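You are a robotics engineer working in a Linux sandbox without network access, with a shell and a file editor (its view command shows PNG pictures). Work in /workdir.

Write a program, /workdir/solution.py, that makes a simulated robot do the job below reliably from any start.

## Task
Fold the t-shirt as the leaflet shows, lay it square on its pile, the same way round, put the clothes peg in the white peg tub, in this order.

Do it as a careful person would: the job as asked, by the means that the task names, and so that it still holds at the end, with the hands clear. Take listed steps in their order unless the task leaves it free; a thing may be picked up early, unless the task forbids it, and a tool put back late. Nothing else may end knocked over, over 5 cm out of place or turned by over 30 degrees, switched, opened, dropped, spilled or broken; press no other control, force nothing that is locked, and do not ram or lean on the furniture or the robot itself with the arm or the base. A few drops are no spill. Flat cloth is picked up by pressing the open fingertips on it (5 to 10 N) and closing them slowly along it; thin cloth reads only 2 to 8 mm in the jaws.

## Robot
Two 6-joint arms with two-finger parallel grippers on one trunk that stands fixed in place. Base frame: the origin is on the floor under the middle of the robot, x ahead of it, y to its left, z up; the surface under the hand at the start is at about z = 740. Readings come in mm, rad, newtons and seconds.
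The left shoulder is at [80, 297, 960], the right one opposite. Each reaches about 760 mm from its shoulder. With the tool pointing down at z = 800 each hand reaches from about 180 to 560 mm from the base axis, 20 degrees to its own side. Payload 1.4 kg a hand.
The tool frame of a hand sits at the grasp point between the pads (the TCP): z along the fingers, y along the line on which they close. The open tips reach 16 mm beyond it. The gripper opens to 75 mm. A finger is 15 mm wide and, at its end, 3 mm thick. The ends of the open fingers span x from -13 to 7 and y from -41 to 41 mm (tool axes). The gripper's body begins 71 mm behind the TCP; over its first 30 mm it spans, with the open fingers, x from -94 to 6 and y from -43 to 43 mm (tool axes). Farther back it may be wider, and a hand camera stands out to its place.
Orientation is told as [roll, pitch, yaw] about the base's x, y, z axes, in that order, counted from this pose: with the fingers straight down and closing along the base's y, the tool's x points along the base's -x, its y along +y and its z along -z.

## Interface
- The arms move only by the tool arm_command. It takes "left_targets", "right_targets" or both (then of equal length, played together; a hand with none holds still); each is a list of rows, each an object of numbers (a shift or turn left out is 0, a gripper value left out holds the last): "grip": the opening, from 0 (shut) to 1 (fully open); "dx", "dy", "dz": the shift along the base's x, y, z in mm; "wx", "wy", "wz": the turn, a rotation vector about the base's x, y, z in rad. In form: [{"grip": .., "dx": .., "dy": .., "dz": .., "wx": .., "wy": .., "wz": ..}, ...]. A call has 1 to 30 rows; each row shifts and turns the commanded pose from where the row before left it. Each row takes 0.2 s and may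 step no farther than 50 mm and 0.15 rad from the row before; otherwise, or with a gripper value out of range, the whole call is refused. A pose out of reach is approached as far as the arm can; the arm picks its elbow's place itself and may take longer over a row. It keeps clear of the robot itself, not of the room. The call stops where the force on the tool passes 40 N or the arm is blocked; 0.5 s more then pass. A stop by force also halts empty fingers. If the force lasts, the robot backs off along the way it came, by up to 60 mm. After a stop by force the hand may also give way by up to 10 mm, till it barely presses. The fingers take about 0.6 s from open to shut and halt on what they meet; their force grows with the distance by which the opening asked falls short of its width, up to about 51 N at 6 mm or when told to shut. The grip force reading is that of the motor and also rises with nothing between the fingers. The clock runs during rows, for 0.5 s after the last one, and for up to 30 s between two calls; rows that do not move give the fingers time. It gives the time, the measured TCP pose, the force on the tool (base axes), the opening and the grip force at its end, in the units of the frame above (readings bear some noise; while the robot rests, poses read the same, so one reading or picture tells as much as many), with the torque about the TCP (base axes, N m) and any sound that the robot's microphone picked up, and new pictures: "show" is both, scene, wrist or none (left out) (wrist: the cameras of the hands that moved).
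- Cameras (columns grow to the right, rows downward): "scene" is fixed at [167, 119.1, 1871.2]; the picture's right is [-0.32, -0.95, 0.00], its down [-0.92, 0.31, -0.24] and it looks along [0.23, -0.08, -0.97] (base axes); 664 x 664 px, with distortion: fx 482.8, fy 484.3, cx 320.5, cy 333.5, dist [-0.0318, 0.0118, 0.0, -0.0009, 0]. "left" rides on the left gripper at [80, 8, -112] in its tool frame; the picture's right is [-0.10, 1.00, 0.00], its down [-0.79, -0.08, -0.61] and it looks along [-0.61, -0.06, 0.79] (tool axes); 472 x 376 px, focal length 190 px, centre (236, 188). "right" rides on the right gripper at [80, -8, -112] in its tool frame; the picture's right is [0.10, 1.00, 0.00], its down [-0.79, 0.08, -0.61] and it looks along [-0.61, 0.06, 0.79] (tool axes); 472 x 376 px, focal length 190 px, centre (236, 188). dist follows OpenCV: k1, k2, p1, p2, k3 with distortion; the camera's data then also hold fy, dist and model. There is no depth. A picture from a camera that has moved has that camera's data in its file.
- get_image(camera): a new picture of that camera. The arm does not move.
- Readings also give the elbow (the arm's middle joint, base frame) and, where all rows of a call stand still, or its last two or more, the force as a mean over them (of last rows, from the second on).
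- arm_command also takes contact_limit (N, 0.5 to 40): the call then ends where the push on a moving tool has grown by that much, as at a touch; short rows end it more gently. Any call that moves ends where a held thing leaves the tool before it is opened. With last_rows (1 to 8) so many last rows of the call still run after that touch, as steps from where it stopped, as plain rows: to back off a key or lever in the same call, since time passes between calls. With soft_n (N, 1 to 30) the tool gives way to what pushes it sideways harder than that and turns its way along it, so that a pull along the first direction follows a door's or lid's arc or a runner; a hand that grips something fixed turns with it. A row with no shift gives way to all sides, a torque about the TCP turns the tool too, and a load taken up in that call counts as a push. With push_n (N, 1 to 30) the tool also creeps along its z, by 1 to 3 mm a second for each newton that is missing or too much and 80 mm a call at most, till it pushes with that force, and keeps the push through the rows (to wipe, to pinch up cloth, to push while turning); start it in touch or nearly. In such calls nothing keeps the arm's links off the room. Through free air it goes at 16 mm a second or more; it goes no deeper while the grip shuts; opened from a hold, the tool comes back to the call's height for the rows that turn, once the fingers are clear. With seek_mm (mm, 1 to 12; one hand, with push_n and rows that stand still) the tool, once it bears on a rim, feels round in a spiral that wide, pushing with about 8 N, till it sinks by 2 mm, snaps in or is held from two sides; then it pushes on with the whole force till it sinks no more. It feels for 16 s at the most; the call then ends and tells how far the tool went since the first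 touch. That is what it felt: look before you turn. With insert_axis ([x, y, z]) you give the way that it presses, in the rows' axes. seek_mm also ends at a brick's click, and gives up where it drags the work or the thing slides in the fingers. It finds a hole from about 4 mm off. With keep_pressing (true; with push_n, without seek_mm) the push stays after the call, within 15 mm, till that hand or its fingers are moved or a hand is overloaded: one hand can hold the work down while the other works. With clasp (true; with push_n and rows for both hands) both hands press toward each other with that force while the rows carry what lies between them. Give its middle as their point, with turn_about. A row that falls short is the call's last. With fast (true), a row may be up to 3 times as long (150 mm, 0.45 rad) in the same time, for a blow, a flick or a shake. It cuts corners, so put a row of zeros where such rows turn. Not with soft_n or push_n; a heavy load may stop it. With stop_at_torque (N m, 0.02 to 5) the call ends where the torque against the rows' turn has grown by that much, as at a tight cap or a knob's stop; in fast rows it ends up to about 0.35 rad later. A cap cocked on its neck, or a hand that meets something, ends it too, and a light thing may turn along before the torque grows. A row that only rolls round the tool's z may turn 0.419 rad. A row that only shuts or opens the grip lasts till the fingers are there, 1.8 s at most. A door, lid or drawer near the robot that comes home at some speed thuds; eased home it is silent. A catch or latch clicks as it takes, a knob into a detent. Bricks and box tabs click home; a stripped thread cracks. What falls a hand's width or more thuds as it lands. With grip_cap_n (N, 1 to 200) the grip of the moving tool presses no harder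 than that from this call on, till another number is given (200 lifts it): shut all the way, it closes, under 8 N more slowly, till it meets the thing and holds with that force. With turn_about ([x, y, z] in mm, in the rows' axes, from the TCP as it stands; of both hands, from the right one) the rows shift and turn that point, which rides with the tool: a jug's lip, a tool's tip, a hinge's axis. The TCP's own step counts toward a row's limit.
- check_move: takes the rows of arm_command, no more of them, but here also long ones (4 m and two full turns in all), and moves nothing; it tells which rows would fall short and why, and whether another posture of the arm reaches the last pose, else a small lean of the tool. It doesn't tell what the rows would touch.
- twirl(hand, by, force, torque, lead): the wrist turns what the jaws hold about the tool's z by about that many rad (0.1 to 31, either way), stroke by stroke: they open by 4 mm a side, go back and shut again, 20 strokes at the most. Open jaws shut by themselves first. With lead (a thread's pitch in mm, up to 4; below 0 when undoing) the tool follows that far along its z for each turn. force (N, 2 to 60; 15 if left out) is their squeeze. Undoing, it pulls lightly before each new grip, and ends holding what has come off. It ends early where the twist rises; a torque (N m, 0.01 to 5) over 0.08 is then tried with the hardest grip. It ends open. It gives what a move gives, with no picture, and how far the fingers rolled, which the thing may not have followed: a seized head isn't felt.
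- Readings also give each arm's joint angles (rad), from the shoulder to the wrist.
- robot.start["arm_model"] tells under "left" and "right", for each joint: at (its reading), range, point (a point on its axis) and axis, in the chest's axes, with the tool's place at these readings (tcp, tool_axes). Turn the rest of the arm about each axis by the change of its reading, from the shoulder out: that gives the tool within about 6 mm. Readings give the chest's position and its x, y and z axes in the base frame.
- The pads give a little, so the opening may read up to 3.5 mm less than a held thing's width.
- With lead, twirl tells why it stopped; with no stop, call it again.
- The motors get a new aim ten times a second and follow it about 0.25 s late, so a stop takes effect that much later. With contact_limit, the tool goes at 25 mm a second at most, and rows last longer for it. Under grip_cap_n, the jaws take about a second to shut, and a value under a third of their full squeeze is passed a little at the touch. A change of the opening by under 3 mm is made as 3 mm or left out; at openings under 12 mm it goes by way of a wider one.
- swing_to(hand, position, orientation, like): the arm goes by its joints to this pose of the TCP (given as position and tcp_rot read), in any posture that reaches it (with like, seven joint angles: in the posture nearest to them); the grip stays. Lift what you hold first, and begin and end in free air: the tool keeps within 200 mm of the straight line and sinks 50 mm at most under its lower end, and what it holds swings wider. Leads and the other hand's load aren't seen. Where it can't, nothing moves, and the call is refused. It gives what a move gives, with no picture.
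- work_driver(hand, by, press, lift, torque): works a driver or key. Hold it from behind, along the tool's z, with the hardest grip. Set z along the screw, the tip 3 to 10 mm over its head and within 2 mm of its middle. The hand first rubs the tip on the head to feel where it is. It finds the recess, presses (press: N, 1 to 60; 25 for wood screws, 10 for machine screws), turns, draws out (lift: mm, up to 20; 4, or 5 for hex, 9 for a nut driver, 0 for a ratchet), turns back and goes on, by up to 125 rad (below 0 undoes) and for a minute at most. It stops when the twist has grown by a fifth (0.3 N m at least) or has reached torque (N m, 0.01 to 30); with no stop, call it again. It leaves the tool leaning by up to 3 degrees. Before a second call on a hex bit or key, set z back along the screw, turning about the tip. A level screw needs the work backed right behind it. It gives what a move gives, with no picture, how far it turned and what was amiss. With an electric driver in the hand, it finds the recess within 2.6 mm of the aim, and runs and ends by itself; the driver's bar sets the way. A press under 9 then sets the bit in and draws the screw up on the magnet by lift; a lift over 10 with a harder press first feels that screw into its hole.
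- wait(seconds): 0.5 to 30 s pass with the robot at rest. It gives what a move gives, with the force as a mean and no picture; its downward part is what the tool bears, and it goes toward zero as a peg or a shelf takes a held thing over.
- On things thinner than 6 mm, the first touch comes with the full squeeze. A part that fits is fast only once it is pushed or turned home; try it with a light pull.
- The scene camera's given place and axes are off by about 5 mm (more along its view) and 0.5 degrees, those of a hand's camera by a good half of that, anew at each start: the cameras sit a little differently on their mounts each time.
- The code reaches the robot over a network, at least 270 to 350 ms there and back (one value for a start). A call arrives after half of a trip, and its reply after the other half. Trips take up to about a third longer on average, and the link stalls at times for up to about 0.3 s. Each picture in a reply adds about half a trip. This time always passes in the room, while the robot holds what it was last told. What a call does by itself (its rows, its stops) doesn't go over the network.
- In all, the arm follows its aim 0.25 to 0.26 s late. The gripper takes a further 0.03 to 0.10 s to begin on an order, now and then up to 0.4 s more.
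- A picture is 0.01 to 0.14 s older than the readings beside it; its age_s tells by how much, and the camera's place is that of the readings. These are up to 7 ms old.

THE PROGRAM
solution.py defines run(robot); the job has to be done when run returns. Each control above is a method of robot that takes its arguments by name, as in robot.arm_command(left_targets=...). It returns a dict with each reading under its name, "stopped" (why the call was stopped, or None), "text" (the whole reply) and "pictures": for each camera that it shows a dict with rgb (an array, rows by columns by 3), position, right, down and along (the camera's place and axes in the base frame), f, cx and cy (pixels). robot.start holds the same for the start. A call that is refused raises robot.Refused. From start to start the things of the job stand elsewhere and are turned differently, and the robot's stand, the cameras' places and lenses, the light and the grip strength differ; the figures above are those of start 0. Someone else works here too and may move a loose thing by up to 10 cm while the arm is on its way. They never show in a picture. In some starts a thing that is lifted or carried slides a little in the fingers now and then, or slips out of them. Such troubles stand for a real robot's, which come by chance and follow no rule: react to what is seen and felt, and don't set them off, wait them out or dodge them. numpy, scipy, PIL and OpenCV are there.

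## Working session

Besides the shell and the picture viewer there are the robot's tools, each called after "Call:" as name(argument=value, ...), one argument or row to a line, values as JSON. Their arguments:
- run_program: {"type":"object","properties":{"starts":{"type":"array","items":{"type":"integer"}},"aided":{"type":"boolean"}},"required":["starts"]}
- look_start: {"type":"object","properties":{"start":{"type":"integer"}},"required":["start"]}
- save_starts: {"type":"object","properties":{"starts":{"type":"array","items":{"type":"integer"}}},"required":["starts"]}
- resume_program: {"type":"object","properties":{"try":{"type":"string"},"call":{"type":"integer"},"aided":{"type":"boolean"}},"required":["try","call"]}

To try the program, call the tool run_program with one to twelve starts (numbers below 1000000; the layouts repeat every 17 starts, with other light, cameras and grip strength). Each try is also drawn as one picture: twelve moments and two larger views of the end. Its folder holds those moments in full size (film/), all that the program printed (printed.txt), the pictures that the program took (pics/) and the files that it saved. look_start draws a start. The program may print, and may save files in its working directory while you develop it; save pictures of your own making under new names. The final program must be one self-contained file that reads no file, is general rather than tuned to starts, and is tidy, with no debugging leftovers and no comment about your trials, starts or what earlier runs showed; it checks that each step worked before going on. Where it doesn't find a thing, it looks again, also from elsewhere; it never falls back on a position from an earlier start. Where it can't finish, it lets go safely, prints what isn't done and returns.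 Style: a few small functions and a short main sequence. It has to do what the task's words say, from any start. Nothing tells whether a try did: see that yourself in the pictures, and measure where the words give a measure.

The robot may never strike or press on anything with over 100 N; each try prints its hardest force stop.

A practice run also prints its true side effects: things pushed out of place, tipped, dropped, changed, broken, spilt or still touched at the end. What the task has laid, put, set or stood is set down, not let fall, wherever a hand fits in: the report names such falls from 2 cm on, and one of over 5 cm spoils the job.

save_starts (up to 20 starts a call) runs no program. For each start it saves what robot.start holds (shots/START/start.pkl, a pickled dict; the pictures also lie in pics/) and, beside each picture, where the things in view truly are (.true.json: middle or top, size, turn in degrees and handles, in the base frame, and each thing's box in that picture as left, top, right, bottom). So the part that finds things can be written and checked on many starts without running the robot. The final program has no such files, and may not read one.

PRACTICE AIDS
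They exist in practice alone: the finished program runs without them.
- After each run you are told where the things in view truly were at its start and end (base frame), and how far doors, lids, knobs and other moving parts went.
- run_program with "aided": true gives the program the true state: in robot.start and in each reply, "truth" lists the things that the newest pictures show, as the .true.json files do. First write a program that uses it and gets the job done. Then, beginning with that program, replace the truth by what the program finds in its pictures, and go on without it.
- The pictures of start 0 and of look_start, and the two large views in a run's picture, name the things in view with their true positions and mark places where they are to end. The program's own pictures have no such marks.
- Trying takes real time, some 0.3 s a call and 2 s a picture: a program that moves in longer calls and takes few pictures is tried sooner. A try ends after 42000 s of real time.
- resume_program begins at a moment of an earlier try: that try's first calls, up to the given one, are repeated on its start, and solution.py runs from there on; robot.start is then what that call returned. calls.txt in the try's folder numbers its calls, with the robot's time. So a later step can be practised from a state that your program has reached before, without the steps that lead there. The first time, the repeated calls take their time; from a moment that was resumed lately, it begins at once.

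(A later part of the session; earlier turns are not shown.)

```bash
cd /workdir && cat src/a_core.py
```

```text
"""Fold the t-shirt as the leaflet shows, lay it on its pile, put the clothes peg in its tub.

Lengths are in mm, in the base frame.  A place on the flat shirt is (u, v): u from the hem toward
the collar, v from the middle toward the robot's left.
"""
from collections import namedtuple

import cv2
import numpy as np
from scipy.spatial import cKDTree
from scipy.spatial.transform import Rotation

TABLE = 740.0
CLOTH = TABLE + 2
PILE = TABLE + 41
UP = np.array([0.0, 0.0, 1.0])

HALF_SHIRT = np.array([(0, 0), (0, 182), (293, 183), (277, 219), (376, 281), (386, 271), (444, 174),
                       (454, 153), (482, 79), (489, 66), (499, 57), (490, 45), (484, 29), (481, 0)], float)
SHIRT = np.r_[HALF_SHIRT, HALF_SHIRT[-2::-1] * [1, -1]]
SLEEVE = np.r_[HALF_SHIRT[2:6], [(420, 214)]]
NECK = np.r_[[(474, 100)], SHIRT[8:19], [(474, -100)]]
WIDTH = 199.0
PILE_SIZE = np.array([226.0, 203.0])
HANDOVER = (340, 20)
HEM_X, LAND, TRAIL, UNTWIST, SPIN, SPIN_PUSH = 285, 0, (12, 22), 8, -180, 3.0
HEM_LEAN, HEM_BITE, HEM_PUSH = 13, 28, 7
INSET, BITE, APART, LEAN, PUSH, TILTS = 18, 34, 4, 0, 7, (-8, 40)
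OVER, SINK, AHEAD, LOW, END_LEAN, RAKE, RISE, NEAREST, TWIST = -6, 0.05, 2, 14, 6, 14, 16, 204, 3
TUB_SCORE, PEG_TRIES = 0.52, 8

JOINTS = [0, 1, 3, 4, 5, 6]
# How far each joint trails its order, going backward and going forward.
LAG = np.radians([[-0.4, -1.4, -0.85, -0.8, -0.75, -0.85], [0.4, 1.25, 0.6, 0.75, 0.7, 0.8]])
STIFFNESS = np.array([80.0, 80, 80, 40, 10, 10])           # N m per rad
# Spread of what the readings get wrong: joint angles, arm base, tool, camera mount.
ARM_SPREAD = np.r_[np.radians([0.6, 1, 1.5, 3, 1.5, 2.5]), [12] * 3, [5] * 3, [0.006] * 3]
SCENE_SPREAD = np.r_[[8] * 3, [0.01] * 3]

Goal = namedtuple('Goal', 'tip axes grip push', defaults=(None, None, None, 0.0))


class Trouble(Exception):
    """A step that did not work and could not be put right."""


# ---------------------------------------------------------------- geometry

def turn(vector):
    return Rotation.from_rotvec(vector).as_matrix()


def turn_between(axes, wanted):
    return Rotation.from_matrix(wanted @ axes.T).as_rotvec()


def hand_axes(heading, tilt, lean=0.0):
    """Tool axes for a heading about z, with the fingers tilted toward it and leaned to its left, in degrees."""
    return Rotation.from_euler('ZXY', [heading, lean, -tilt], degrees=True).as_matrix() * [-1, 1, -1]


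def unit(degrees):
    return np.array([np.cos(np.radians(degrees)), np.sin(np.radians(degrees))])


def bearing(vector):
    return np.degrees(np.arctan2(vector[1], vector[0]))


def at(place, height):
    return np.array([place[0], place[1], height], float)


class Frame:
    """A place and a heading on the table."""

    def __init__(self, origin, heading):
        self.origin, self.heading = np.array(origin[:2], float), heading
        self.axes = np.array([unit(heading), unit(heading + 90)])

    def world(self, local):
        return self.origin + np.asarray(local, float) @ self.axes

    def local(self, world):
        return (np.asarray(world, float)[..., :2] - self.origin) @ self.axes.T


# ---------------------------------------------------------------- arms

class Arm:
    """Kinematics of one arm, with its reading errors and joint friction made up for."""

    def __init__(self, name, start):
        model, chest = start['arm_model'][name], np.array(start['chest position'])
        self.name, self.side = name, 1 if name == 'left' else -1
        self.zero = np.array(model['at'])[JOINTS]
        self.low, self.high = np.array(model['range'])[JOINTS].T + [[0.07], [-0.07]]
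        self.low[[2, 4]], self.high[[2, 4]] = (0.4, 0.35), (2.9, 2.8)
        self.points = np.array(model['point'])[JOINTS] + chest
        self.hinges = np.array(model['axis'])[JOINTS]
        self.hinges /= np.linalg.norm(self.hinges, axis=1)[:, None]
        self.tcp = np.array(model['tcp']) + chest
        self.tool = Rotation.from_matrix(np.array(model['tool_axes']).T).as_matrix()
        self.base = self.points[0, :2]
        self.error = np.zeros(len(ARM_SPREAD))
        self.grip = 1.0
        self.read(start)
        self.restart(False)

    def chain(self, q):
        """The TCP and tool axes as they would be read, and each joint's point and axis."""
        axes, shift, points, hinges = np.eye(3), np.zeros(3), [], []
        for point, hinge, step in zip(self.points, self.hinges, turn(self.hinges * (q - self.zero)[:, None])):
            points.append(axes @ point + shift)
            hinges.append(axes @ hinge)
            shift, axes = shift + axes @ (point - step @ point), axes @ step
        return axes @ self.tcp + shift, axes @ self.tool, np.array(points), np.array(hinges)

    def true_pose(self, q):
        """Where the lowest point between the fingertips truly is, the tool axes, and their Jacobian."""
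        tcp, axes, points, hinges = self.chain(q + self.error[:6])
        tip = tcp + axes @ (self.error[9:12] + [-3 - 7 * np.tanh(6 * axes[2, 0]), 0, 16])
        return tip + self.error[6:9], axes, np.r_[np.cross(hinges, tip - points).T, hinges.T]

    def solve(self, tip, axes, q):
        """Joint angles near q for a true pose, and by how much they miss it."""
        weight = np.array([1, 1, 1, 25, 25, 25.0])
        for _ in range(25):
            now, now_axes, jacobian = self.true_pose(q)
            miss, jacobian = weight * np.r_[tip - now, turn_between(now_axes, axes)], weight[:, None] * jacobian
            for _ in range(3):
                step = np.linalg.solve(jacobian.T @ jacobian + 30 * np.eye(6), jacobian.T @ miss)
                jacobian[:, ((q <= self.low) & (step < 0)) | ((q >= self.high) & (step > 0))] = 0
            if np.abs(step).max() < 3e-4:
                break
            q = np.clip(q + step / max(1, np.abs(step).max() / 0.4), self.low, self.high)
        return q, np.linalg.norm(miss)

    def posture(self, tip, axes):
        """Joint angles for a true pose, wherever the arm is now, and by how much they miss it."""
        q = np.array([-self.side * np.radians(bearing(tip[:2] - self.base)), 0.8, 1.3, 0.9, 1.57, 0])
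        q, _ = self.solve(tip, hand_axes(bearing(tip[:2] - self.base), 20), q)
        first = self.true_pose(q)[1]
        q, _ = self.solve(tip, Rotation.align_vectors([axes[:, 2]], [first[:, 2]])[0].as_matrix() @ first, q)
        return self.solve(tip, axes, q)

    def reaches(self, tip, axes, bend=0.8):
        """Whether the arm takes that pose with its elbow still well bent."""
        q, miss = self.posture(tip, axes)
        return miss < 0.25 and q[2] > bend

    def tilt_for(self, tips, heading, least=0, most=45):
        """The smallest tilt with which the arm reaches all these places."""
        return next((tilt for tilt in np.arange(least, most, 4)
                     if all(self.reaches(tip, hand_axes(heading, tilt)) for tip in tips)), most)

    def read(self, reply):
        self.q = np.array(reply[self.name + '_joint angles'])[JOINTS]
        self.width = reply[self.name + '_gripper_width']
        self.squeeze = reply[self.name + '_gripper_force']
        self.tip, self.axes, _ = self.true_pose(self.q)

    def holds(self, least):
        """Whether the jaws press on something at least that thick."""
        return self.width > least and self.squeeze > 3.5

    def lead(self):
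        return self.lag.mean(0) + self.slack * (self.lag[1] - self.lag[0]) / 2

    def restart(self, leading):
        """Go on from the measured pose, which the order either leads as usual or has been set to."""
        self.lag, self.slack = LAG, self.slack if leading else np.zeros(6)
        self.order, self.aim = self.q + leading * self.lead(), self.q
        self.goal = Goal(self.tip, self.axes, self.grip)

    def next_order(self, goal):
        """The joint order that brings the tool to the goal and presses it down with the goal's push."""
        q, _ = self.solve(goal.tip, goal.axes, self.aim)
        if goal.push:
            q = q - self.true_pose(q)[2][2] * goal.push / 1000 / STIFFNESS
        self.slack = np.clip(self.slack + (q - self.aim) / 0.003, -1, 1)
        self.aim, self.goal = q, goal
        return q + self.lead()

    def learn(self):
        """At rest in free air, what is left between aim and reading goes into the next order."""
        if self.miss() > 25:                               # more than friction: the robot holds another order
            self.lag, self.order, self.aim = LAG, self.q + self.lead(), self.q
        left, edge = self.aim - self.q, np.abs(self.slack) > 0.99
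        share = np.where(np.array([[-1], [1]]) * self.slack > 0, 1.0, 0.5)
        self.lag = np.clip(self.lag + edge * share * left, LAG - 0.03, LAG + 0.03)
        self.lag[1] = np.maximum(self.lag[1], self.lag[0] + 0.004)
        self.slack = np.clip(2 * (self.order - self.q - self.lag.mean(0)) / (self.lag[1] - self.lag[0]), -1, 1)
        self.aim = self.q

    def fits_rows(self, orders):
        poses = [self.chain(q)[:2] for q in orders]
        return all(np.linalg.norm(b[0] - a[0]) < 49 and np.linalg.norm(turn_between(a[1], b[1])) < 0.148
                   for a, b in zip(poses, poses[1:]))

    def miss(self):
        return np.linalg.norm(self.tip - self.goal.tip)


def between(first, last, share):
    """The goal part of the way between two goals."""
    return Goal(first.tip + share * (last.tip - first.tip), turn(share * turn_between(first.axes, last.axes)) @ first.axes,
                first.grip + share * (last.grip - first.grip), first.push + share * (last.push - first.push))


def filled(goal, before):
    return Goal(*(old if new is None else new for new, old in zip(goal, before)))


class Body:
    """Both arms and the cameras."""

    def __init__(self, robot):
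        self.robot = robot
        self.left, self.right = self.arms = Arm('left', robot.start), Arm('right', robot.start)
        self.scene_error = np.zeros(6)
        self.reply = robot.start

    def plan(self, ways, step):
        """Joint orders and grips for each arm, in steps that one row can take."""
        orders = {arm: [(arm.order, arm.grip)] for arm in ways}
        for goals in zip(*ways.values()):
            legs = {arm: (arm.goal, filled(goal, arm.goal)) for arm, goal in zip(ways, goals)}
            count = max(max(np.linalg.norm(b.tip - a.tip), 320 * np.linalg.norm(turn_between(a.axes, b.axes)))
                        for a, b in legs.values()) / step
            for share in np.linspace(0, 1, max(1, int(np.ceil(count))) + 1)[1:]:
                ends = {arm: arm.next_order(between(*leg, share)) for arm, leg in legs.items()}
                parts = next(parts for parts in range(1, 200) if all(
                    arm.fits_rows(np.linspace(orders[arm][-1][0], end, parts + 1)) for arm, end in ends.items()))
                for arm, end in ends.items():
                    orders[arm] += [(q, arm.goal.grip) for q in np.linspace(orders[arm][-1][0], end, parts + 1)[1:]]
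        return orders

    def move(self, ways, step=36.0, show='none', settle=False, **options):
        """Lead the arms through their goals together; tells whether they went all the way."""
        orders = self.plan({arm: way + [Goal()] * 2 * settle for arm, way in ways.items()}, step)
        total = len(next(iter(orders.values()))) - 1
        for first in range(0, total, 30):
            rows = {arm.name + '_targets': rows_for(arm, orders[arm][first:first + 31]) for arm in ways}
            self.reply = self.robot.arm_command(**rows, show=show if first + 30 >= total else 'none', **options)
            for arm in self.arms:
                arm.read(self.reply)
            for arm in ways:
                arm.order, arm.grip = orders[arm][min(first + 30, total)]
            if self.reply['stopped'] or 'out of reach' in self.reply['text']:
                for arm in ways:
                    arm.restart(not self.reply['stopped'])
                return False
        for arm in ways if settle else ():
            arm.learn()
        return True

    def travel(self, goals, clear=TABLE + 130, **options):
        """Lift the hands clear of the table, then swing them to their goals by the joints."""
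        lifted = {arm: at(arm.goal.tip, max(arm.goal.tip[2], clear)) for arm in goals}
        ends = {arm: np.array([arm.solve(lifted[arm], arm.goal.axes, arm.aim)[0], arm.posture(goal.tip, goal.axes)[0]])
                for arm, goal in goals.items()}
        count = 1 + int(max(np.abs(last - first).max() for first, last in ends.values()) / 0.5)
        ways = {}
        for arm, goal in goals.items():
            poses = [arm.true_pose(q) for q in np.linspace(*ends[arm], count + 1)[1:-1]]
            ways[arm] = [Goal(lifted[arm])] + [Goal(at(tip, max(tip[2], clear)), axes) for tip, axes, _ in poses] + [goal]
        return self.move(ways, step=44, **options)

    def nearer(self, place):
        return self.left if place[1] > -20 else self.right

    def views(self):
        """The newest pictures."""
        arms = {arm.name: arm for arm in self.arms}
        return [View(self, picture, arms.get(name)) for name, picture in self.reply['pictures'].items()]


def rows_for(arm, orders):
    poses = [arm.chain(q)[:2] for q, _ in orders]
    names = 'dx', 'dy', 'dz', 'wx', 'wy', 'wz', 'grip'
    return [dict(zip(names, map(float, [*(b[0] - a[0]), *turn_between(a[1], b[1]), np.clip(grip, 0, 1)])))
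            for a, b, (_, grip) in zip(poses, poses[1:], orders[1:])]


# ---------------------------------------------------------------- pictures

class View:
    """One picture, with the place of its camera corrected by the present calibration."""

    def __init__(self, body, picture, arm):
        self.body, self.arm, self.q = body, arm, None if arm is None else arm.q
        self.rgb = cv2.GaussianBlur(np.asarray(picture['rgb'], np.float32), (0, 0), 0.7)
        self.lens = np.array([[picture['f'], 0, picture['cx']], [0, picture.get('fy', picture['f']), picture['cy']], [0, 0, 1.0]])
        self.distortion = np.array(picture.get('dist', np.zeros(5)), float)
        self.told = np.array(picture['position'], float), np.array([picture[k] for k in ('right', 'down', 'along')], float).T
        self.locate()

    def locate(self):
        """Set the camera's place and axes, and how they would move with each calibration value."""
        place, axes = self.told
        if self.arm is None:
            error = self.body.scene_error
            self.place, self.axes, self.moves = place + error[:3], turn(error[3:]) @ axes, np.eye(6)
            return
        error = self.arm.error
        told_tcp, told_tool = self.arm.chain(self.q)[:2]
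        tcp, tool, points, hinges = self.arm.chain(self.q + error[:6])
        place = tcp + tool @ (error[9:12] + told_tool.T @ (place - told_tcp))
        self.place, self.axes = place + error[6:9], tool @ turn(error[12:]) @ told_tool.T @ axes
        none = np.zeros((3, 3))
        self.moves = np.block([[np.cross(hinges, place - points).T, np.eye(3), tool, none], [hinges.T, none, none, tool]])

    def rays(self, pixels):
        flat = cv2.undistortPoints(np.asarray(pixels, float).reshape(-1, 1, 2), self.lens, self.distortion).reshape(-1, 2)
        return np.c_[flat, np.ones(len(flat))] @ self.axes.T

    def ground(self, pixels, height):
        """Where the pixels lie if they are at that height."""
        rays = self.rays(pixels)
        return (self.place + rays * ((height - self.place[2]) / np.minimum(rays[:, 2:], -0.05)))[:, :2]

    def pixels(self, places):
        x, y, z = np.moveaxis((places - self.place) @ self.axes, -1, 0)
        x, y = x / np.maximum(z, 1e-3), y / np.maximum(z, 1e-3)
        k1, k2, p1, p2, k3 = self.distortion
        r2 = np.minimum(x * x + y * y, 4)
        swell = 1 + r2 * (k1 + r2 * (k2 + r2 * k3))
        x, y = x * swell + 2 * p1 * x * y + p2 * (r2 + 2 * x * x), y * swell + p1 * (r2 + 2 * y * y) + 2 * p2 * x * y
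        found = np.stack([self.lens[0, 0] * x + self.lens[0, 2], self.lens[1, 1] * y + self.lens[1, 2]], -1)
        return np.where((z > 1)[..., None], np.clip(found, -99, 9999), -99)

    def sample(self, image, places):
        """An image of this camera, read at a grid of places."""
        return cv2.remap(image.astype(np.float32), self.pixels(places).astype(np.float32), None, cv2.INTER_LINEAR)

    def blue(self):
        red, _, blue = np.moveaxis(self.rgb, -1, 0)
        return blue > 1.25 * red + 8

    def wood(self):
        red, green, blue = np.moveaxis(self.rgb, -1, 0)
        return (red > 1.2 * blue) & (green > 1.05 * blue) & (red > 58) & (green > 0.68 * red)

    def fiery(self):
        return self.rgb[..., 0] > 1.9 * self.rgb[..., 1] + 10

    def red(self):
        return self.fiery() & (self.rgb[..., 1] < 1.45 * self.rgb[..., 2] + 8)

    def cloth_votes(self):
        """1 for pixels of blue cloth, -1 for those of the table."""
        return 1.0 * self.blue() - self.wood()

    def white(self):
        """Pixels that are clearly paler than the table, whatever the cast of the light."""
        paleness = np.log((self.rgb[..., 2] + 5) / (self.rgb[..., 0] + 5))
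        return (paleness > np.percentile(np.r_[paleness[self.wood()], 0], 18) + 0.17) & ~self.blue()

    def white_votes(self):
        """1 for plain white pixels, less near print, -1 for those of the table or of blue cloth, 0 for dark or red ones."""
        light, near = self.rgb.sum(-1), np.ones((7, 7), np.uint8)
        inked = cv2.dilate(np.uint8(light < 0.68 * cv2.morphologyEx(light, cv2.MORPH_CLOSE, near)), near)
        peg = cv2.dilate(np.uint8(self.red()), np.ones((11, 11), np.uint8))
        return np.where(self.white(), 1 - 1.5 * inked, -1) * (1 - peg) * (light > 0.42 * np.median(np.r_[light[self.wood()], 0]))

    def outline(self):
        """Pixels where blue cloth borders on the table, and for each a pixel just beyond the border."""
        warmth, near = self.rgb[..., 0] - self.rgb[..., 2], np.ones((5, 5), np.uint8)
        level = warmth - (cv2.dilate(warmth, near) + cv2.erode(warmth, near)) / 2
        table = np.uint8(self.wood() & ~self.white())
        shadow = cv2.dilate(table, np.ones((21, 21), np.uint8)) & (self.rgb[..., 0] > 1.3 * self.rgb[..., 2] + 3) & (self.rgb[..., 0] < 60)
        border = (cv2.dilate(np.uint8(self.blue()), near) & cv2.dilate(table | shadow, np.ones((7, 7), np.uint8))) > 0
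        border[:3] = border[-3:] = border[:, :3] = border[:, -3:] = False
        found = []
        for step in (1, 0), (0, 1):
            beside = np.roll(level, (-step[1], -step[0]), (0, 1))
            rows, columns = np.nonzero(border & (level * beside < 0))
            share = level[rows, columns] / (level - beside)[rows, columns]
            found.append(np.c_[columns, rows] + share[:, None] * step)
        found = np.vstack(found)
        slopes = np.stack(np.gradient(cv2.GaussianBlur(warmth, (0, 0), 1.2))[::-1], -1)[tuple(found.round().astype(int).T[::-1])]
        return found, found + slopes / (np.linalg.norm(slopes, axis=1, keepdims=True) + 1e-6)

    def on_ground(self, pixels, beyond, height):
        """Outline pixels as places at that height, with their outward normals."""
        places = self.ground(pixels, height)
        along = self.ground(pixels + (beyond - pixels) @ [[0, 1], [-1, 0]], height) - places
        normals = along @ [[0, 1], [-1, 0]]
        return places, normals / (np.linalg.norm(normals, axis=1, keepdims=True) + 1e-9)


def grid(xs, ys, height):
    return np.stack(np.meshgrid(xs, ys, [float(height)], indexing='ij'), -1)[:, :, 0]


def border_points(polygon):
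    """Points every mm along a polygon that runs clockwise, with their outward normals."""
    points, normals = [], []
    for a, b in zip(polygon, polygon[1:]):
        count = int(np.linalg.norm(b - a))
        points.append(np.linspace(a, b, count, endpoint=False))
        normals.append(np.tile(unit(bearing(b - a) + 90), (count, 1)))
    return np.vstack(points), np.vstack(normals)


def box(length, width):
    return np.array([(-1, -1), (-1, 1), (1, 1), (1, -1)]) * [length / 2, width / 2]


def spot(views, votes, polygon, headings, xs, ys, heights=(CLOTH,), cell=5.0):
    """The frame in which a shape has most votes within it and fewest around it, and its score from -1 to 1."""
    reach = cell * int(np.abs(polygon).max() * 1.3 / cell + 4)
    xs, ys = np.arange(xs[0] - reach, xs[1] + reach, cell), np.arange(ys[0] - reach, ys[1] + reach, cell)
    maps = [np.min([view.sample(votes(view), grid(xs, ys, height)) for height in heights], axis=0) for view in views]
    tally = sum(maps) / np.maximum(sum(np.abs(one) for one in maps), 1)
    best = []
    for heading in headings:
        shape = np.zeros((int(2 * reach / cell) + 1,) * 2, np.uint8)
        cv2.fillPoly(shape, [(Frame((reach, reach), heading).world(polygon)[:, ::-1] / cell).round().astype(np.int32)], 1)
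        ring = cv2.dilate(shape, np.ones((int(30 / cell) | 1,) * 2, np.uint8)) - shape
        score = cv2.matchTemplate(tally, np.float32(0.65 * shape / shape.sum() - 0.35 * ring / ring.sum()), cv2.TM_CCORR)
        row, column = np.unravel_index(score.argmax(), score.shape)
        best.append((score.max(), xs[row] + reach, ys[column] + reach, heading))
    score, x, y, heading = max(best)
    return Frame((x, y), heading), score


def calibrate(body, views, shirt, reaches):
    """Fit the arms' and cameras' errors and the shirt's place, so that all pictures show its outline there."""
    points, normals = border_points(SHIRT)
    outlines = [[part[::max(1, len(part) // 600)] for part in view.outline()] for view in views]
    slots = {body.left: slice(3, 18), body.right: slice(18, 33), None: slice(33, 39)}
    spread = np.r_[100, 100, 0.2, ARM_SPREAD, ARM_SPREAD, SCENE_SPREAD]
    for reach in reaches:
        tree = cKDTree(np.c_[points, 3 * reach * normals])
        values = np.r_[0, 0, 0, body.left.error, body.right.error, body.scene_error]
        matrix, vector, matched = np.diag(spread ** -2), -values / spread ** 2, []
        for view, (pixels, beyond) in zip(views, outlines):
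            view.locate()
            if not len(pixels):
                matched.append(0)
                continue
            places, facing = view.on_ground(pixels, beyond, CLOTH)
            far, nearest = tree.query(np.c_[shirt.local(places), 3 * reach * facing @ shirt.axes.T])
            normal, lever = normals[nearest] @ shirt.axes, points[nearest] @ shirt.axes
            sight = np.c_[places, np.full(len(places), CLOTH)] - view.place
            pull = np.c_[normal, -(normal * sight[:, :2]).sum(1) / sight[:, 2]]
            rows = np.zeros((len(places), len(values)))
            rows[:, :3] = -np.c_[normal, lever[:, 0] * normal[:, 1] - lever[:, 1] * normal[:, 0]]
            rows[:, slots[view.arm]] = np.c_[pull, np.cross(sight, pull)] @ view.moves
            blur = np.linalg.norm(sight, axis=1) * np.linalg.norm(pull, axis=1) / view.lens[0, 0]
            weight = (1 + (far / reach) ** 2) ** -2 / (4 * blur ** 2 + reach ** 2)
            matrix += rows.T @ (rows * weight[:, None])
            vector -= rows.T @ (weight * ((places - shirt.origin - lever) * normal).sum(1))
            matched.append(int((far < 4).sum()))
        values += np.linalg.solve(matrix, vector)
        shirt = Frame(shirt.origin + values[:2], shirt.heading + np.degrees(values[2]))
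        body.left.error, body.right.error, body.scene_error = (values[slot] for slot in slots.values())
    for view in views:
        view.locate()
    for arm in body.arms:
        arm.tip, arm.axes, _ = arm.true_pose(arm.q)
        arm.goal = Goal(arm.tip, arm.axes, arm.grip)
    return shirt, matched
```

```bash
cd /workdir && cat src/b_cloth.py src/c_shirt.py
```

```text
# ---------------------------------------------------------------- looking

def rest_goal(arm):
    return Goal(np.array([250.0, arm.side * 470, 1000]), hand_axes(arm.side * 25, 0), 1.0)


def put_aside(body, *arms):
    goals = {arm: rest_goal(arm) for arm in arms if np.linalg.norm(arm.tip - rest_goal(arm).tip) > 30}
    if goals:
        body.travel(goals, TABLE + 160)


def take_turn(body, place):
    """The hand that is nearer to a place, with the other one out of its way."""
    arm = body.nearer(place)
    put_aside(body, *(other for other in body.arms if other is not arm))
    return arm


def look(body, spots):
    """Pictures from the hands' cameras.  spots gives each hand a place for its tips, a heading and the least tilt."""
    body.travel({arm: Goal(tip, hand_axes(heading, arm.tilt_for([tip], heading, tilt)), float(arm.grip > 0))
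                 for arm, (tip, heading, tilt) in spots.items()}, show='wrist', settle=True)
    return body.views()


def look_at(body, frame, u, v=135, height=210, tilt=-8, heading=0):
    """Pictures from both hands, held on either side of a frame's middle line."""
    return look(body, {arm: (at(frame.world((u, arm.side * v)), TABLE + height), arm.side * heading, tilt) for arm in body.arms})


def look_down(body, place, height=250):
    """A picture from the nearer hand, held over a place."""
    arm = take_turn(body, place)
    return look(body, {arm: (at(place, TABLE + height), bearing(place - arm.base) / 2, -8)})


def search(body, what, find, places):
    """Look down on one place after another, till find makes the thing out in the picture."""
    for place in places:
        found = find(look_down(body, np.array(place, float)))
        if found is not None:
            return found
    raise Trouble(what + ' was not found')


def survey(body):
    """Find the flat shirt and calibrate both arms on its outline."""
    views = body.views()
    for x in 300, 400, 230, None:
        shirt, score = spot(views, View.cloth_votes, SHIRT, (0, -8, 8), (110, 350), (-330, 330))
        if score > 0.5:
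            break
        if x is None:
            raise Trouble('the flat t-shirt was not found')
        views += look_at(body, Frame((x, 0), 0), 0, 170, 300)
    shirt, _ = calibrate(body, views, shirt, [40, 30, 25, 20, 15, 10, 7, 5, 3])
    for place in (225, 160, 210, 10, -10), (160, 190, 160, 15, -60), (100, 180, 150, -25, 0), (280, 220, 200, -5, 20), (350, 150, 140, 30, -10):
        views += look_at(body, shirt, *place)
        shirt, matched = calibrate(body, views, shirt, [15, 10, 6, 4, 3, 2, 2])
    if sum(matched) < 1000:
        raise Trouble('the t-shirt does not lie flat')
    return shirt


def outline_of(views, thickness=0.0, level=CLOTH):
    """Places on the outline of cloth that thick with their outward normals, from steep enough lines of sight."""
    places, normals = [np.zeros((0, 2))], [np.zeros((0, 2))]
    for view in views:
        pixels, beyond = view.outline()
        if len(pixels):
            found, facing = view.on_ground(pixels, beyond, level + thickness / 4)
            sight = (found - view.place[:2]) / (view.place[2] - level)
            hidden = thickness * np.maximum((sight * facing).sum(1), 0)
            keep = (np.linalg.norm(sight, axis=1) < 1.7) & (hidden < 10)
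            places.append((found - facing * hidden[:, None])[keep])
            normals.append(facing[keep])
    return np.vstack(places), np.vstack(normals)


def refit(frame, polygon, outline, reaches=(35, 25, 18, 12, 8, 5, 3, 3)):
    """Shift and turn a frame till the polygon lies on the outline; also the share of it that was seen."""
    (points, normals), (places, facing) = border_points(polygon), outline
    if not len(places):
        return frame, 0.0
    middle = points.mean(0)
    for reach in reaches:
        tree = cKDTree(np.c_[places, 3 * reach * facing])
        lever, normal, pivot = (points - middle) @ frame.axes, normals @ frame.axes, frame.world(middle)
        far, nearest = tree.query(np.c_[pivot + lever, 3 * reach * normal])
        rows = np.c_[normal, lever[:, 0] * normal[:, 1] - lever[:, 1] * normal[:, 0]]
        weighted = rows.T * (1 + (far / reach) ** 2) ** -2
        change = np.linalg.solve(weighted @ rows + np.diag([1, 1, 3e4]), weighted @ ((places[nearest] - pivot - lever) * normal).sum(1))
        heading = frame.heading + np.degrees(change[2])
        frame = Frame(Frame(pivot + change[:2], heading).world(-middle), heading)
    return frame, np.mean(cKDTree(places).query(frame.world(points))[0] < 5)


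def fit_box(frame, size, outline):
    """The rectangle, near the given one, along which the outline runs: its frame in the middle, its size, and the share seen of its near end and sides."""
    size = np.array(size, float)
    for reach in 70, 45, 30, 20, 14, 14:
        places, facing = frame.local(outline[0]), outline[1] @ frame.axes.T
        sides, slopes, seen = np.outer(size / 2, [-1, 1]), [], []
        for axis, end in (0, 0), (0, 1), (1, 0), (1, 1):
            along, across = places[:, 1 - axis], places[:, axis]
            near = (facing[:, axis] * (2 * end - 1) > 0.75) & (np.abs(across - sides[axis, end]) < reach)
            bands = np.linspace(-0.44, 0.44, 9) * size[1 - axis]
            marks = np.array([((a + b) / 2, np.median(across[inside])) for a, b in zip(bands, bands[1:])
                              if (inside := near & (along > a) & (along < b)).sum() > 3]).reshape(-1, 2)
            seen.append(len(marks) / 8)
            if len(marks) > 1:
                sides[axis, end] = np.median(marks[:, 1])
                slopes += [((2 * axis - 1) * (b[1] - a[1]) / (b[0] - a[0])) for i, a in enumerate(marks) for b in marks[i + 1:] if b[0] - a[0] > 70]
        frame = Frame(frame.world(sides.mean(1)), frame.heading + (np.degrees(np.median(slopes)) if slopes else 0))
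        size = sides[:, 1] - sides[:, 0]
    return frame, size, min(seen[:1] + seen[2:])


# ---------------------------------------------------------------- handling cloth

def hover(body, aims, level):
    """Bring each hand to its goal from above, correcting on the way, till it is a finger's breadth over the level."""
    body.travel({arm: Goal(at(aim.tip, level + 100), aim.axes, aim.grip) for arm, aim in aims.items()}, level + 100)
    for height in 45, 32, 24, 18:
        body.move({arm: [Goal(at(aim.tip, level + height + lead), aim.axes) for lead in (18, 9, 0)[height < 40:]]
                   for arm, aim in aims.items()}, step=20, settle=True)
        if height < 40 and all(arm.miss() < 2.5 for arm in aims):
            break


def pinch(body, spots, opening, thickness=2.0, push=7.0):
    """Pinch up cloth across its edge.  spots gives each hand a place for its inner finger, the way to the edge, and its axes."""
    def closing(arm, share, force):
        place, out, axes = spots[arm]
        return Goal(at(place + (1 - share) * opening / 2 * out, CLOTH + thickness / 6), axes, (1 - share) * opening / 75, force)

    hover(body, {arm: closing(arm, 0, 0) for arm in spots}, CLOTH + thickness / 2)
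    done = 0
    for force in push, push - 2, push - 4:
        steps = [(done, 0), (done, force / 2), (done, force)] + [
            (share, force) for share in np.r_[np.linspace(done, 1, 1 + int((1 - done) * opening // 5)), 1, 1]]
        if body.move({arm: [closing(arm, *step) for step in steps] for arm in spots}, step=13):
            return
        done = np.clip(1 - max(arm.width for arm in spots) / opening, 0, 1)


def arch(arm, end, axes, peak, count=10):
    """Goals that carry what the hand holds over to the end, like a page."""
    first, last = Goal(arm.goal.tip, arm.goal.axes, 0.0), Goal(end, axes, 0.0)
    goals = [between(first, last, share) for share in np.linspace(0, 1, count + 1)[1:]]
    rises = [peak * min(1, 2.4 * share, 2.4 * (1 - share)) for share in np.linspace(0, 1, count + 1)[1:]]
    return [Goal(first.tip + 8 * UP)] + [Goal(goal.tip + (rise + 6 * (rise > 0)) * UP, goal.axes) for goal, rise in zip(goals, rises)]


def let_go(body, ways, rake=25.0, opening=30.0, rise=12.0):
    """Open the fingers and draw each hand along its way and up, which unrolls the pinched edge."""
    steps = ((0, 0, 0), (opening / 4, 0, 0.5), (opening / 2, 1, 1), (opening / 2, 1, 1),
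             ((opening + rake) / 2, rise / 3, 1), (opening / 2 + rake, rise, 1), (opening / 2 + rake, 80, 1))
    body.move({arm: [Goal(arm.goal.tip + at(ahead * way, up), None, share * opening / 75) for ahead, up, share in steps]
               for arm, way in ways.items()})


# ---------------------------------------------------------------- folding

def flip_in(body, arm, shirt, fold, lying, point, out, bite, peak, least, lift=0):
    """Pinch a point of the shirt's edge, whose part lies in the given frame, and turn it over the fold line."""
    inner, inward = point - bite * out, -arm.side * shirt.axes[1]
    place = lying.world(inner)
    end = at(shirt.world((inner[0], arm.side * (2 * fold + 8) - inner[1])), TABLE + 12 + lift)
    first, last = lying.heading + bearing(out) - arm.side * 90, shirt.heading - bearing(out) + arm.side * 90
    tilt = arm.tilt_for([end + at(30 * inward, 10)], last, least)
    start = arm.tilt_for([at(lying.world(point), height) for height in (CLOTH, CLOTH + 60)], first, max(least, tilt - 20))
    put_aside(body, *(other for other in body.arms if other is not arm))
    pinch(body, {arm: (place, out @ lying.axes, hand_axes(first, start))}, bite + 4)
    body.move({arm: arch(arm, end, hand_axes(last, max(tilt, start - 10)), peak * (abs(inner[1]) - fold))}, step=40, settle=True)
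    held = arm.holds(0.8)
    let_go(body, {arm: inward}, 25, 26 if lift else 30, 15 if lift else 12)
    return held


def find_sleeve(body, arm, shirt):
    """The frame in which the pattern's sleeve lies on the real one, which the first flip has drawn along."""
    side = arm.side
    guess = Frame(Frame(shirt.world((305, side * 225)), shirt.heading + side * 10).world((-340, -side * 245)), shirt.heading + side * 10)
    outline = outline_of(look(body, {arm: (at(shirt.world((330, side * 225)), TABLE + 170), 0, -5)}))
    return refit(guess, (SLEEVE * [1, side])[::side], outline)[0]


def fold_side(body, arm, shirt, fold):
    """Turn one side in along v = fold: first by its lower edge, then by the cuff of its sleeve."""
    mirror = np.array([1, arm.side])
    edge = (shirt, (60, 182) * mirror, (0, 1) * mirror)
    cuff = ((376, 281) - 35 * unit(32)) * mirror, unit(122) * mirror
    if not (any(flip_in(body, arm, shirt, fold, *edge, bite, 0.7, -25) for bite in (36, 40, 44))
            and any(flip_in(body, arm, shirt, fold, find_sleeve(body, arm, shirt), *cuff, bite, 0.8, 0, 6 * (arm.side < 0))
                    for bite in (35, 39, 43))):
        raise Trouble(f'the {arm.name} side of the t-shirt could not be picked up')


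def measure_strip(body, strip, length=480):
    """The middle and size of the shirt with both sides in."""
    views = look_at(body, strip, -150, tilt=-12) + look_at(body, strip, min(90, 520 - strip.origin[0]))
    strip, size, seen = fit_box(strip, (length, WIDTH), outline_of(views, 16))
    if seen < 0.4 or abs(size[1] - WIDTH) > 35:
        raise Trouble('the sides of the t-shirt did not stay in')
    return strip, size


def fold_sides(body, shirt):
    """Sides and sleeves in; the second fold makes up for where the first has come to lie."""
    fold_side(body, body.left, shirt, WIDTH / 2 - 1)
    views = look_at(body, shirt, 90, tilt=-12) + look_at(body, shirt, 330)
    shirt, _ = refit(shirt, SHIRT[len(HALF_SHIRT) - 5:], outline_of(views))
    places, facing = outline_of(views, 12)
    across = shirt.local(places)[facing @ shirt.axes[1] > 0.8, 1]
    edge = np.median(np.r_[WIDTH / 2, across[np.abs(across - WIDTH / 2) < 35]])
    fold_side(body, body.right, shirt, np.clip(WIDTH - 1 - edge, WIDTH / 2 - 6, WIDTH / 2 + 6))
    return measure_strip(body, Frame(shirt.world((240, 0)), shirt.heading))


def make_room(body, strip, size):
    """Slide the strip to where both hands can work at its hem."""
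    hem = strip.world((-size[0] / 2, 0))
    shift = np.array([max(HEM_X - hem[0], 0), min(10 - hem[1], -15)])
    if shift[0] < 10 and shift[1] > -25:
        return strip, size
    aims = {}
    for arm in body.arms:
        tip, heading = at(strip.world((40, arm.side * 78)), TABLE + 5), -arm.side * 35
        aims[arm] = Goal(tip, hand_axes(heading, arm.tilt_for([tip + at(shift, 0), tip + 60 * UP], heading, 20)), 0.25)
    hover(body, aims, TABLE + 18)
    body.move({arm: [aim, Goal(push=4), Goal(push=4), Goal(aim.tip + at(shift, 0), push=4), Goal(push=4),
                     Goal(aim.tip + at(shift, 15)), Goal(aim.tip + at(shift, 55))] for arm, aim in aims.items()}, step=18)
    return measure_strip(body, Frame(strip.origin + shift, strip.heading), size[0])


def pinch_end(body, end, corners, bite, lean, thickness, push, least):
    """Pinch both corners of an end, deeper each time, till the jaws hold that much cloth; tells how deep.

    The end's frame points into the cloth; corners gives each hand its v, its heading from that frame's, and its tilt.
    """
    body.travel({arm: Goal(at(end.world((50, 1.3 * v)), TABLE + 150), hand_axes(end.heading + heading, tilt))
                 for arm, (v, heading, tilt) in corners.items()})
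    empty, bites = body.arms, {}
    for more in 0, 4, 8:
        bites.update({arm: bite + more for arm in empty})
        spots = {arm: (end.world((bites[arm], v)), -end.axes[0], hand_axes(end.heading + heading, tilt, -np.sign(heading) * (lean + more / 4)))
                 for arm, (v, heading, tilt) in corners.items() if arm in empty}
        pinch(body, spots, bite + 7 + thickness / 4 + 1.5 * more, thickness, push)
        body.move({arm: [Goal(arm.goal.tip + 10 * UP), Goal()] for arm in empty})
        empty = [arm for arm in empty if not arm.holds(0.8 if more else least)]
        if not empty:
            return bites
        let_go(body, {arm: -end.axes[0] for arm in empty}, 0, 30, 14)
    raise Trouble('the end of the t-shirt could not be picked up')


def holding(arm, frame, u, v, height, tilt, lean):
    """The goal of a hand that holds the hem at its side of a frame's middle line, with the nearer finger leaned down."""
    return Goal(at(frame.world((u, arm.side * v)), TABLE + height), hand_axes(frame.heading - arm.side * 90, tilt, arm.side * lean))


def fold_hem(body, strip, size):
    """Hem up to the collar.  Lifting the hem draws the collar nearer, so it is looked for on the way."""
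    hem, v = Frame(strip.world((-size[0] / 2, 0)), strip.heading), size[1] / 2 - 26
    tilts = {arm: 28 - arm.side * max(hem.origin[1] / 7, -12) for arm in body.arms}
    bites = pinch_end(body, hem, {arm: (arm.side * v, -arm.side * 90, tilts[arm]) for arm in body.arms}, HEM_BITE, HEM_LEAN, 2, HEM_PUSH, 2.4)
    back, v = 200 - hem.origin[0], v + 7
    way = (HEM_BITE, 60, 7), (back + 45, 170, 8), (back, 240, 15), (back + 90, 215, 8), (back + 180, 150, 0)
    body.move({arm: [holding(arm, hem, u, v, height, tilts[arm], lean) for u, height, lean in way] for arm in body.arms},
              step=38, show='wrist', settle=True)
    outline = outline_of(body.views())
    neck, seen = max((refit(Frame(hem.world((-drawn, 0)), hem.heading), NECK, outline) for drawn in (110, 150, 190, 230, 270)),
                     key=lambda fit: fit[1])
    if seen < 0.3 or not all(arm.holds(0.8) for arm in body.arms):
        raise Trouble('the hem could not be brought up to the collar')
    top = Frame(neck.world((490, 0)), hem.heading + np.degrees(hem.local(neck.world((490, 0)))[1] / 400))
    ways = {}
    for arm, bite in bites.items():
        lean = next((lean for lean in range(-15, 45, 5) if arm.reaches(*holding(arm, top, 35 - bite, v, 34, tilts[arm], lean)[:2])), 45)
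        ways[arm] = [holding(arm, top, LAND - bite - ahead, v, height, tilts[arm], lean) for ahead, height in ((35, 74), (0, 24))]
    body.move(ways, step=26, settle=True)
    let_go(body, {arm: top.axes[0] for arm in body.arms}, 35)
    return Frame(top.world((-120, 0)), top.heading)


# ---------------------------------------------------------------- from the table to the pile

def measure_pack(body, pack, spread=15):
    """The middle and size of the folded shirt on the table, and its outline."""
    views = []
    for u, tilt in (-70, -12), (40, -8), (-10, -12), (90, -8):
        views += look_at(body, Frame(pack.origin, 0), u, tilt=tilt)
        guess, score = spot(views, View.cloth_votes, box(240, WIDTH), pack.heading + np.arange(-spread, spread + 1, 5),
                            pack.origin[0] + [-110, 110], pack.origin[1] + [-110, 110], [TABLE + 8])
        outline = outline_of(views, 18)
        found, size, seen = fit_box(guess, (240, WIDTH), outline)
        if len(views) > 2 and score > 0.6 and seen > 0.6:
            return found, size
    raise Trouble('the folded t-shirt was not found')


def swivel(body, pack, target):
    """Press on the middle of the pack and turn it to the target, a little too far at first since it trails the hand."""
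    arm = take_turn(body, pack.origin)
    angle = target.heading - pack.heading
    angle += np.sign(angle) * TRAIL[int(abs(angle) > 90)]
    first = bearing(pack.origin - arm.base) - angle / 2
    start, finish = at(pack.origin, TABLE + 8), at(target.origin, TABLE + 8)
    hover(body, {arm: Goal(start, hand_axes(first, 0), 1.0)}, TABLE + 28)
    body.move({arm: [Goal(start), Goal(push=SPIN_PUSH / 2), Goal(push=SPIN_PUSH)]}, step=14)
    way = [Goal(start + share * (finish - start), hand_axes(first + share * angle, 0), None, SPIN_PUSH) for share in (0.25, 0.5, 0.75, 1)]
    body.move({arm: way + [Goal(None, hand_axes(first + angle - np.sign(angle) * UNTWIST, 0), None, SPIN_PUSH), Goal(finish + 12 * UP), Goal(finish + 90 * UP)]}, step=42)


def turn_round(body, pack):
    """Turn the pack on the table till its collar end is nearest, so that it lies the right way round once turned over."""
    y = min(15, pack.origin[1] + 90)
    target = Frame((365, y), -19 + y / 8)
    swivel(body, Frame(pack.origin, pack.heading + SPIN), target)
    for again in True, True, False:
        pack, size = measure_pack(body, target, 45)
        if abs(pack.heading - target.heading) < 15 and np.linalg.norm(pack.origin - target.origin) < 45:
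            return pack, size
        if again:
            swivel(body, pack, target)
    raise Trouble('the folded t-shirt could not be turned round')


def pile_in(views):
    pile, score = spot(views, View.cloth_votes, box(*PILE_SIZE), range(-30, 31, 5), (250, 500), (230, 640), [PILE - 8])
    return pile if score > 0.4 else None


def measure_pile(body, pile, top):
    """The middle and size of the pile's outline, and the frame of the print on its top, if that is seen."""
    put_aside(body, body.right)
    views = [view for u in (-45, 75) for view in look(body, {body.left: (at(pile.world((u, 0)), top + 215), 0, -8)})]
    pile, size, seen = fit_box(pile, PILE_SIZE, outline_of(views, 6, top - 12))
    places = grid(np.arange(-85, 60.0, 2), np.arange(-70, 70.0, 2), top)
    printed = views[0].sample(~views[0].blue(), np.dstack([pile.world(places[..., :2]), places[..., 2]])) > 0.5
    return pile, size, pile.world(np.median(places[printed, :2], axis=0)) if seen > 0.2 and printed.sum() > 300 else None


def find_pile(body):
    """The pile's frame, with u toward the collar, its size and the place of its print."""
    for places in [(290, 400), (300, 300)], [(300, 510), (400, 400), (240, 380)]:
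        pile, size, printed = measure_pile(body, search(body, 'the pile', pile_in, places), PILE)
        if printed is not None and pile.local(printed)[0] < -15 and np.abs(size - PILE_SIZE).max() < 25:
            return pile, size, printed
    raise Trouble('no pile with its collars away from the robot was found')


def stretched(arm, tip, heading, tilt, lean):
    """The goal at a place, with the hand turned toward the line of the arm no more than its reach needs.

    High up the hand leans, which only bends the cloth in its jaws; low down there is room for a tilt alone.
    """
    line, high = bearing(tip[:2] - arm.base), np.clip((tip[2] - PILE - 20) / 140, 0, 1)
    wanted = np.array([heading, tilt, lean])
    utmost = (1 - high) * np.array([line, 72, lean]) + high * np.array([heading, line - heading + 90, -100])
    for share in np.linspace(0, 1, 16):
        goal = Goal(tip, hand_axes(*wanted + share ** np.array([3, 2, 1]) * (utmost - wanted)))
        if arm.reaches(*goal[:2], 0.7):
            break
    return goal


def lay_on_pile(body, pack, size, pile):
    """Lift the pack by its fold and lay it on the pile from the far edge on, which turns it over."""
    tilts, v = dict(zip(body.arms, TILTS)), size[1] / 2 - INSET
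    fold = Frame(pack.world((size[0] / 2, 0)), pack.heading + 180)
    bites = pinch_end(body, fold, {arm: (-arm.side * v, -90, tilts[arm]) for arm in body.arms}, BITE, LEAN, 24, PUSH, 2.4)
    bite, v = np.mean(list(bites.values())), v + APART
    span, far = size[0] - bite, size[0] / 2 + AHEAD

    def carrying(arm, frame, u, v_shift, height, lean):
        heading = frame.heading if frame is pack or arm is body.left else max(frame.heading, 0)
        return stretched(arm, at(frame.world((u - (1 + arm.side) * TWIST, arm.side * v + v_shift)), height), heading + 90, tilts[arm], lean)

    def lead(frame, steps, **options):
        body.move({arm: [carrying(arm, frame, *step) for step in steps] for arm in body.arms}, **options)
        if not all(arm.holds(0.8) for arm in body.arms):
            raise Trouble('the t-shirt slipped out of the fingers')

    top = PILE + span + 42
    for short in range(0, 41, 2):                          # the far edge of the pile may be beyond the right hand
        over, aside = (far + OVER, 0) + short * unit(208)
        if body.right.reaches(*carrying(body.right, pile, over, aside, top - 30, -35)[:2], 0.46):
            break
    way = (8, TABLE + 50, 0), (40, TABLE + 130, -5), (85, TABLE + 205, -20), (95, top, -35)
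    lead(pack, [(span - size[0] / 2 - back, 0, height, lean) for back, height, lean in way], step=36)
    lead(pile, [(over - 4, aside, top, -35)] * 2, step=36)
    way = (0, 1.07 - SINK), (0.06, 0.93 - SINK), (0.38, 0.72 - SINK), (0.68, 0.48 - SINK / 2), (0.88, 0.26)
    lead(pile, [(over + back * (far - span - over), (1 - back) * aside, PILE + up * span, back * (END_LEAN + 35) - 35) for back, up in way],
         step=30, settle=True)
    for back, height in (7, LOW + 14), (0, LOW):
        lead(pile, [(far - span + back, 0, PILE + height, END_LEAN)], step=12, settle=True)
    room = min(arm.goal.tip[0] for arm in body.arms) - NEAREST
    let_go(body, {arm: -pile.axes[0] for arm in body.arms}, np.clip(room - 13, 0, RAKE), 26, RISE)
```

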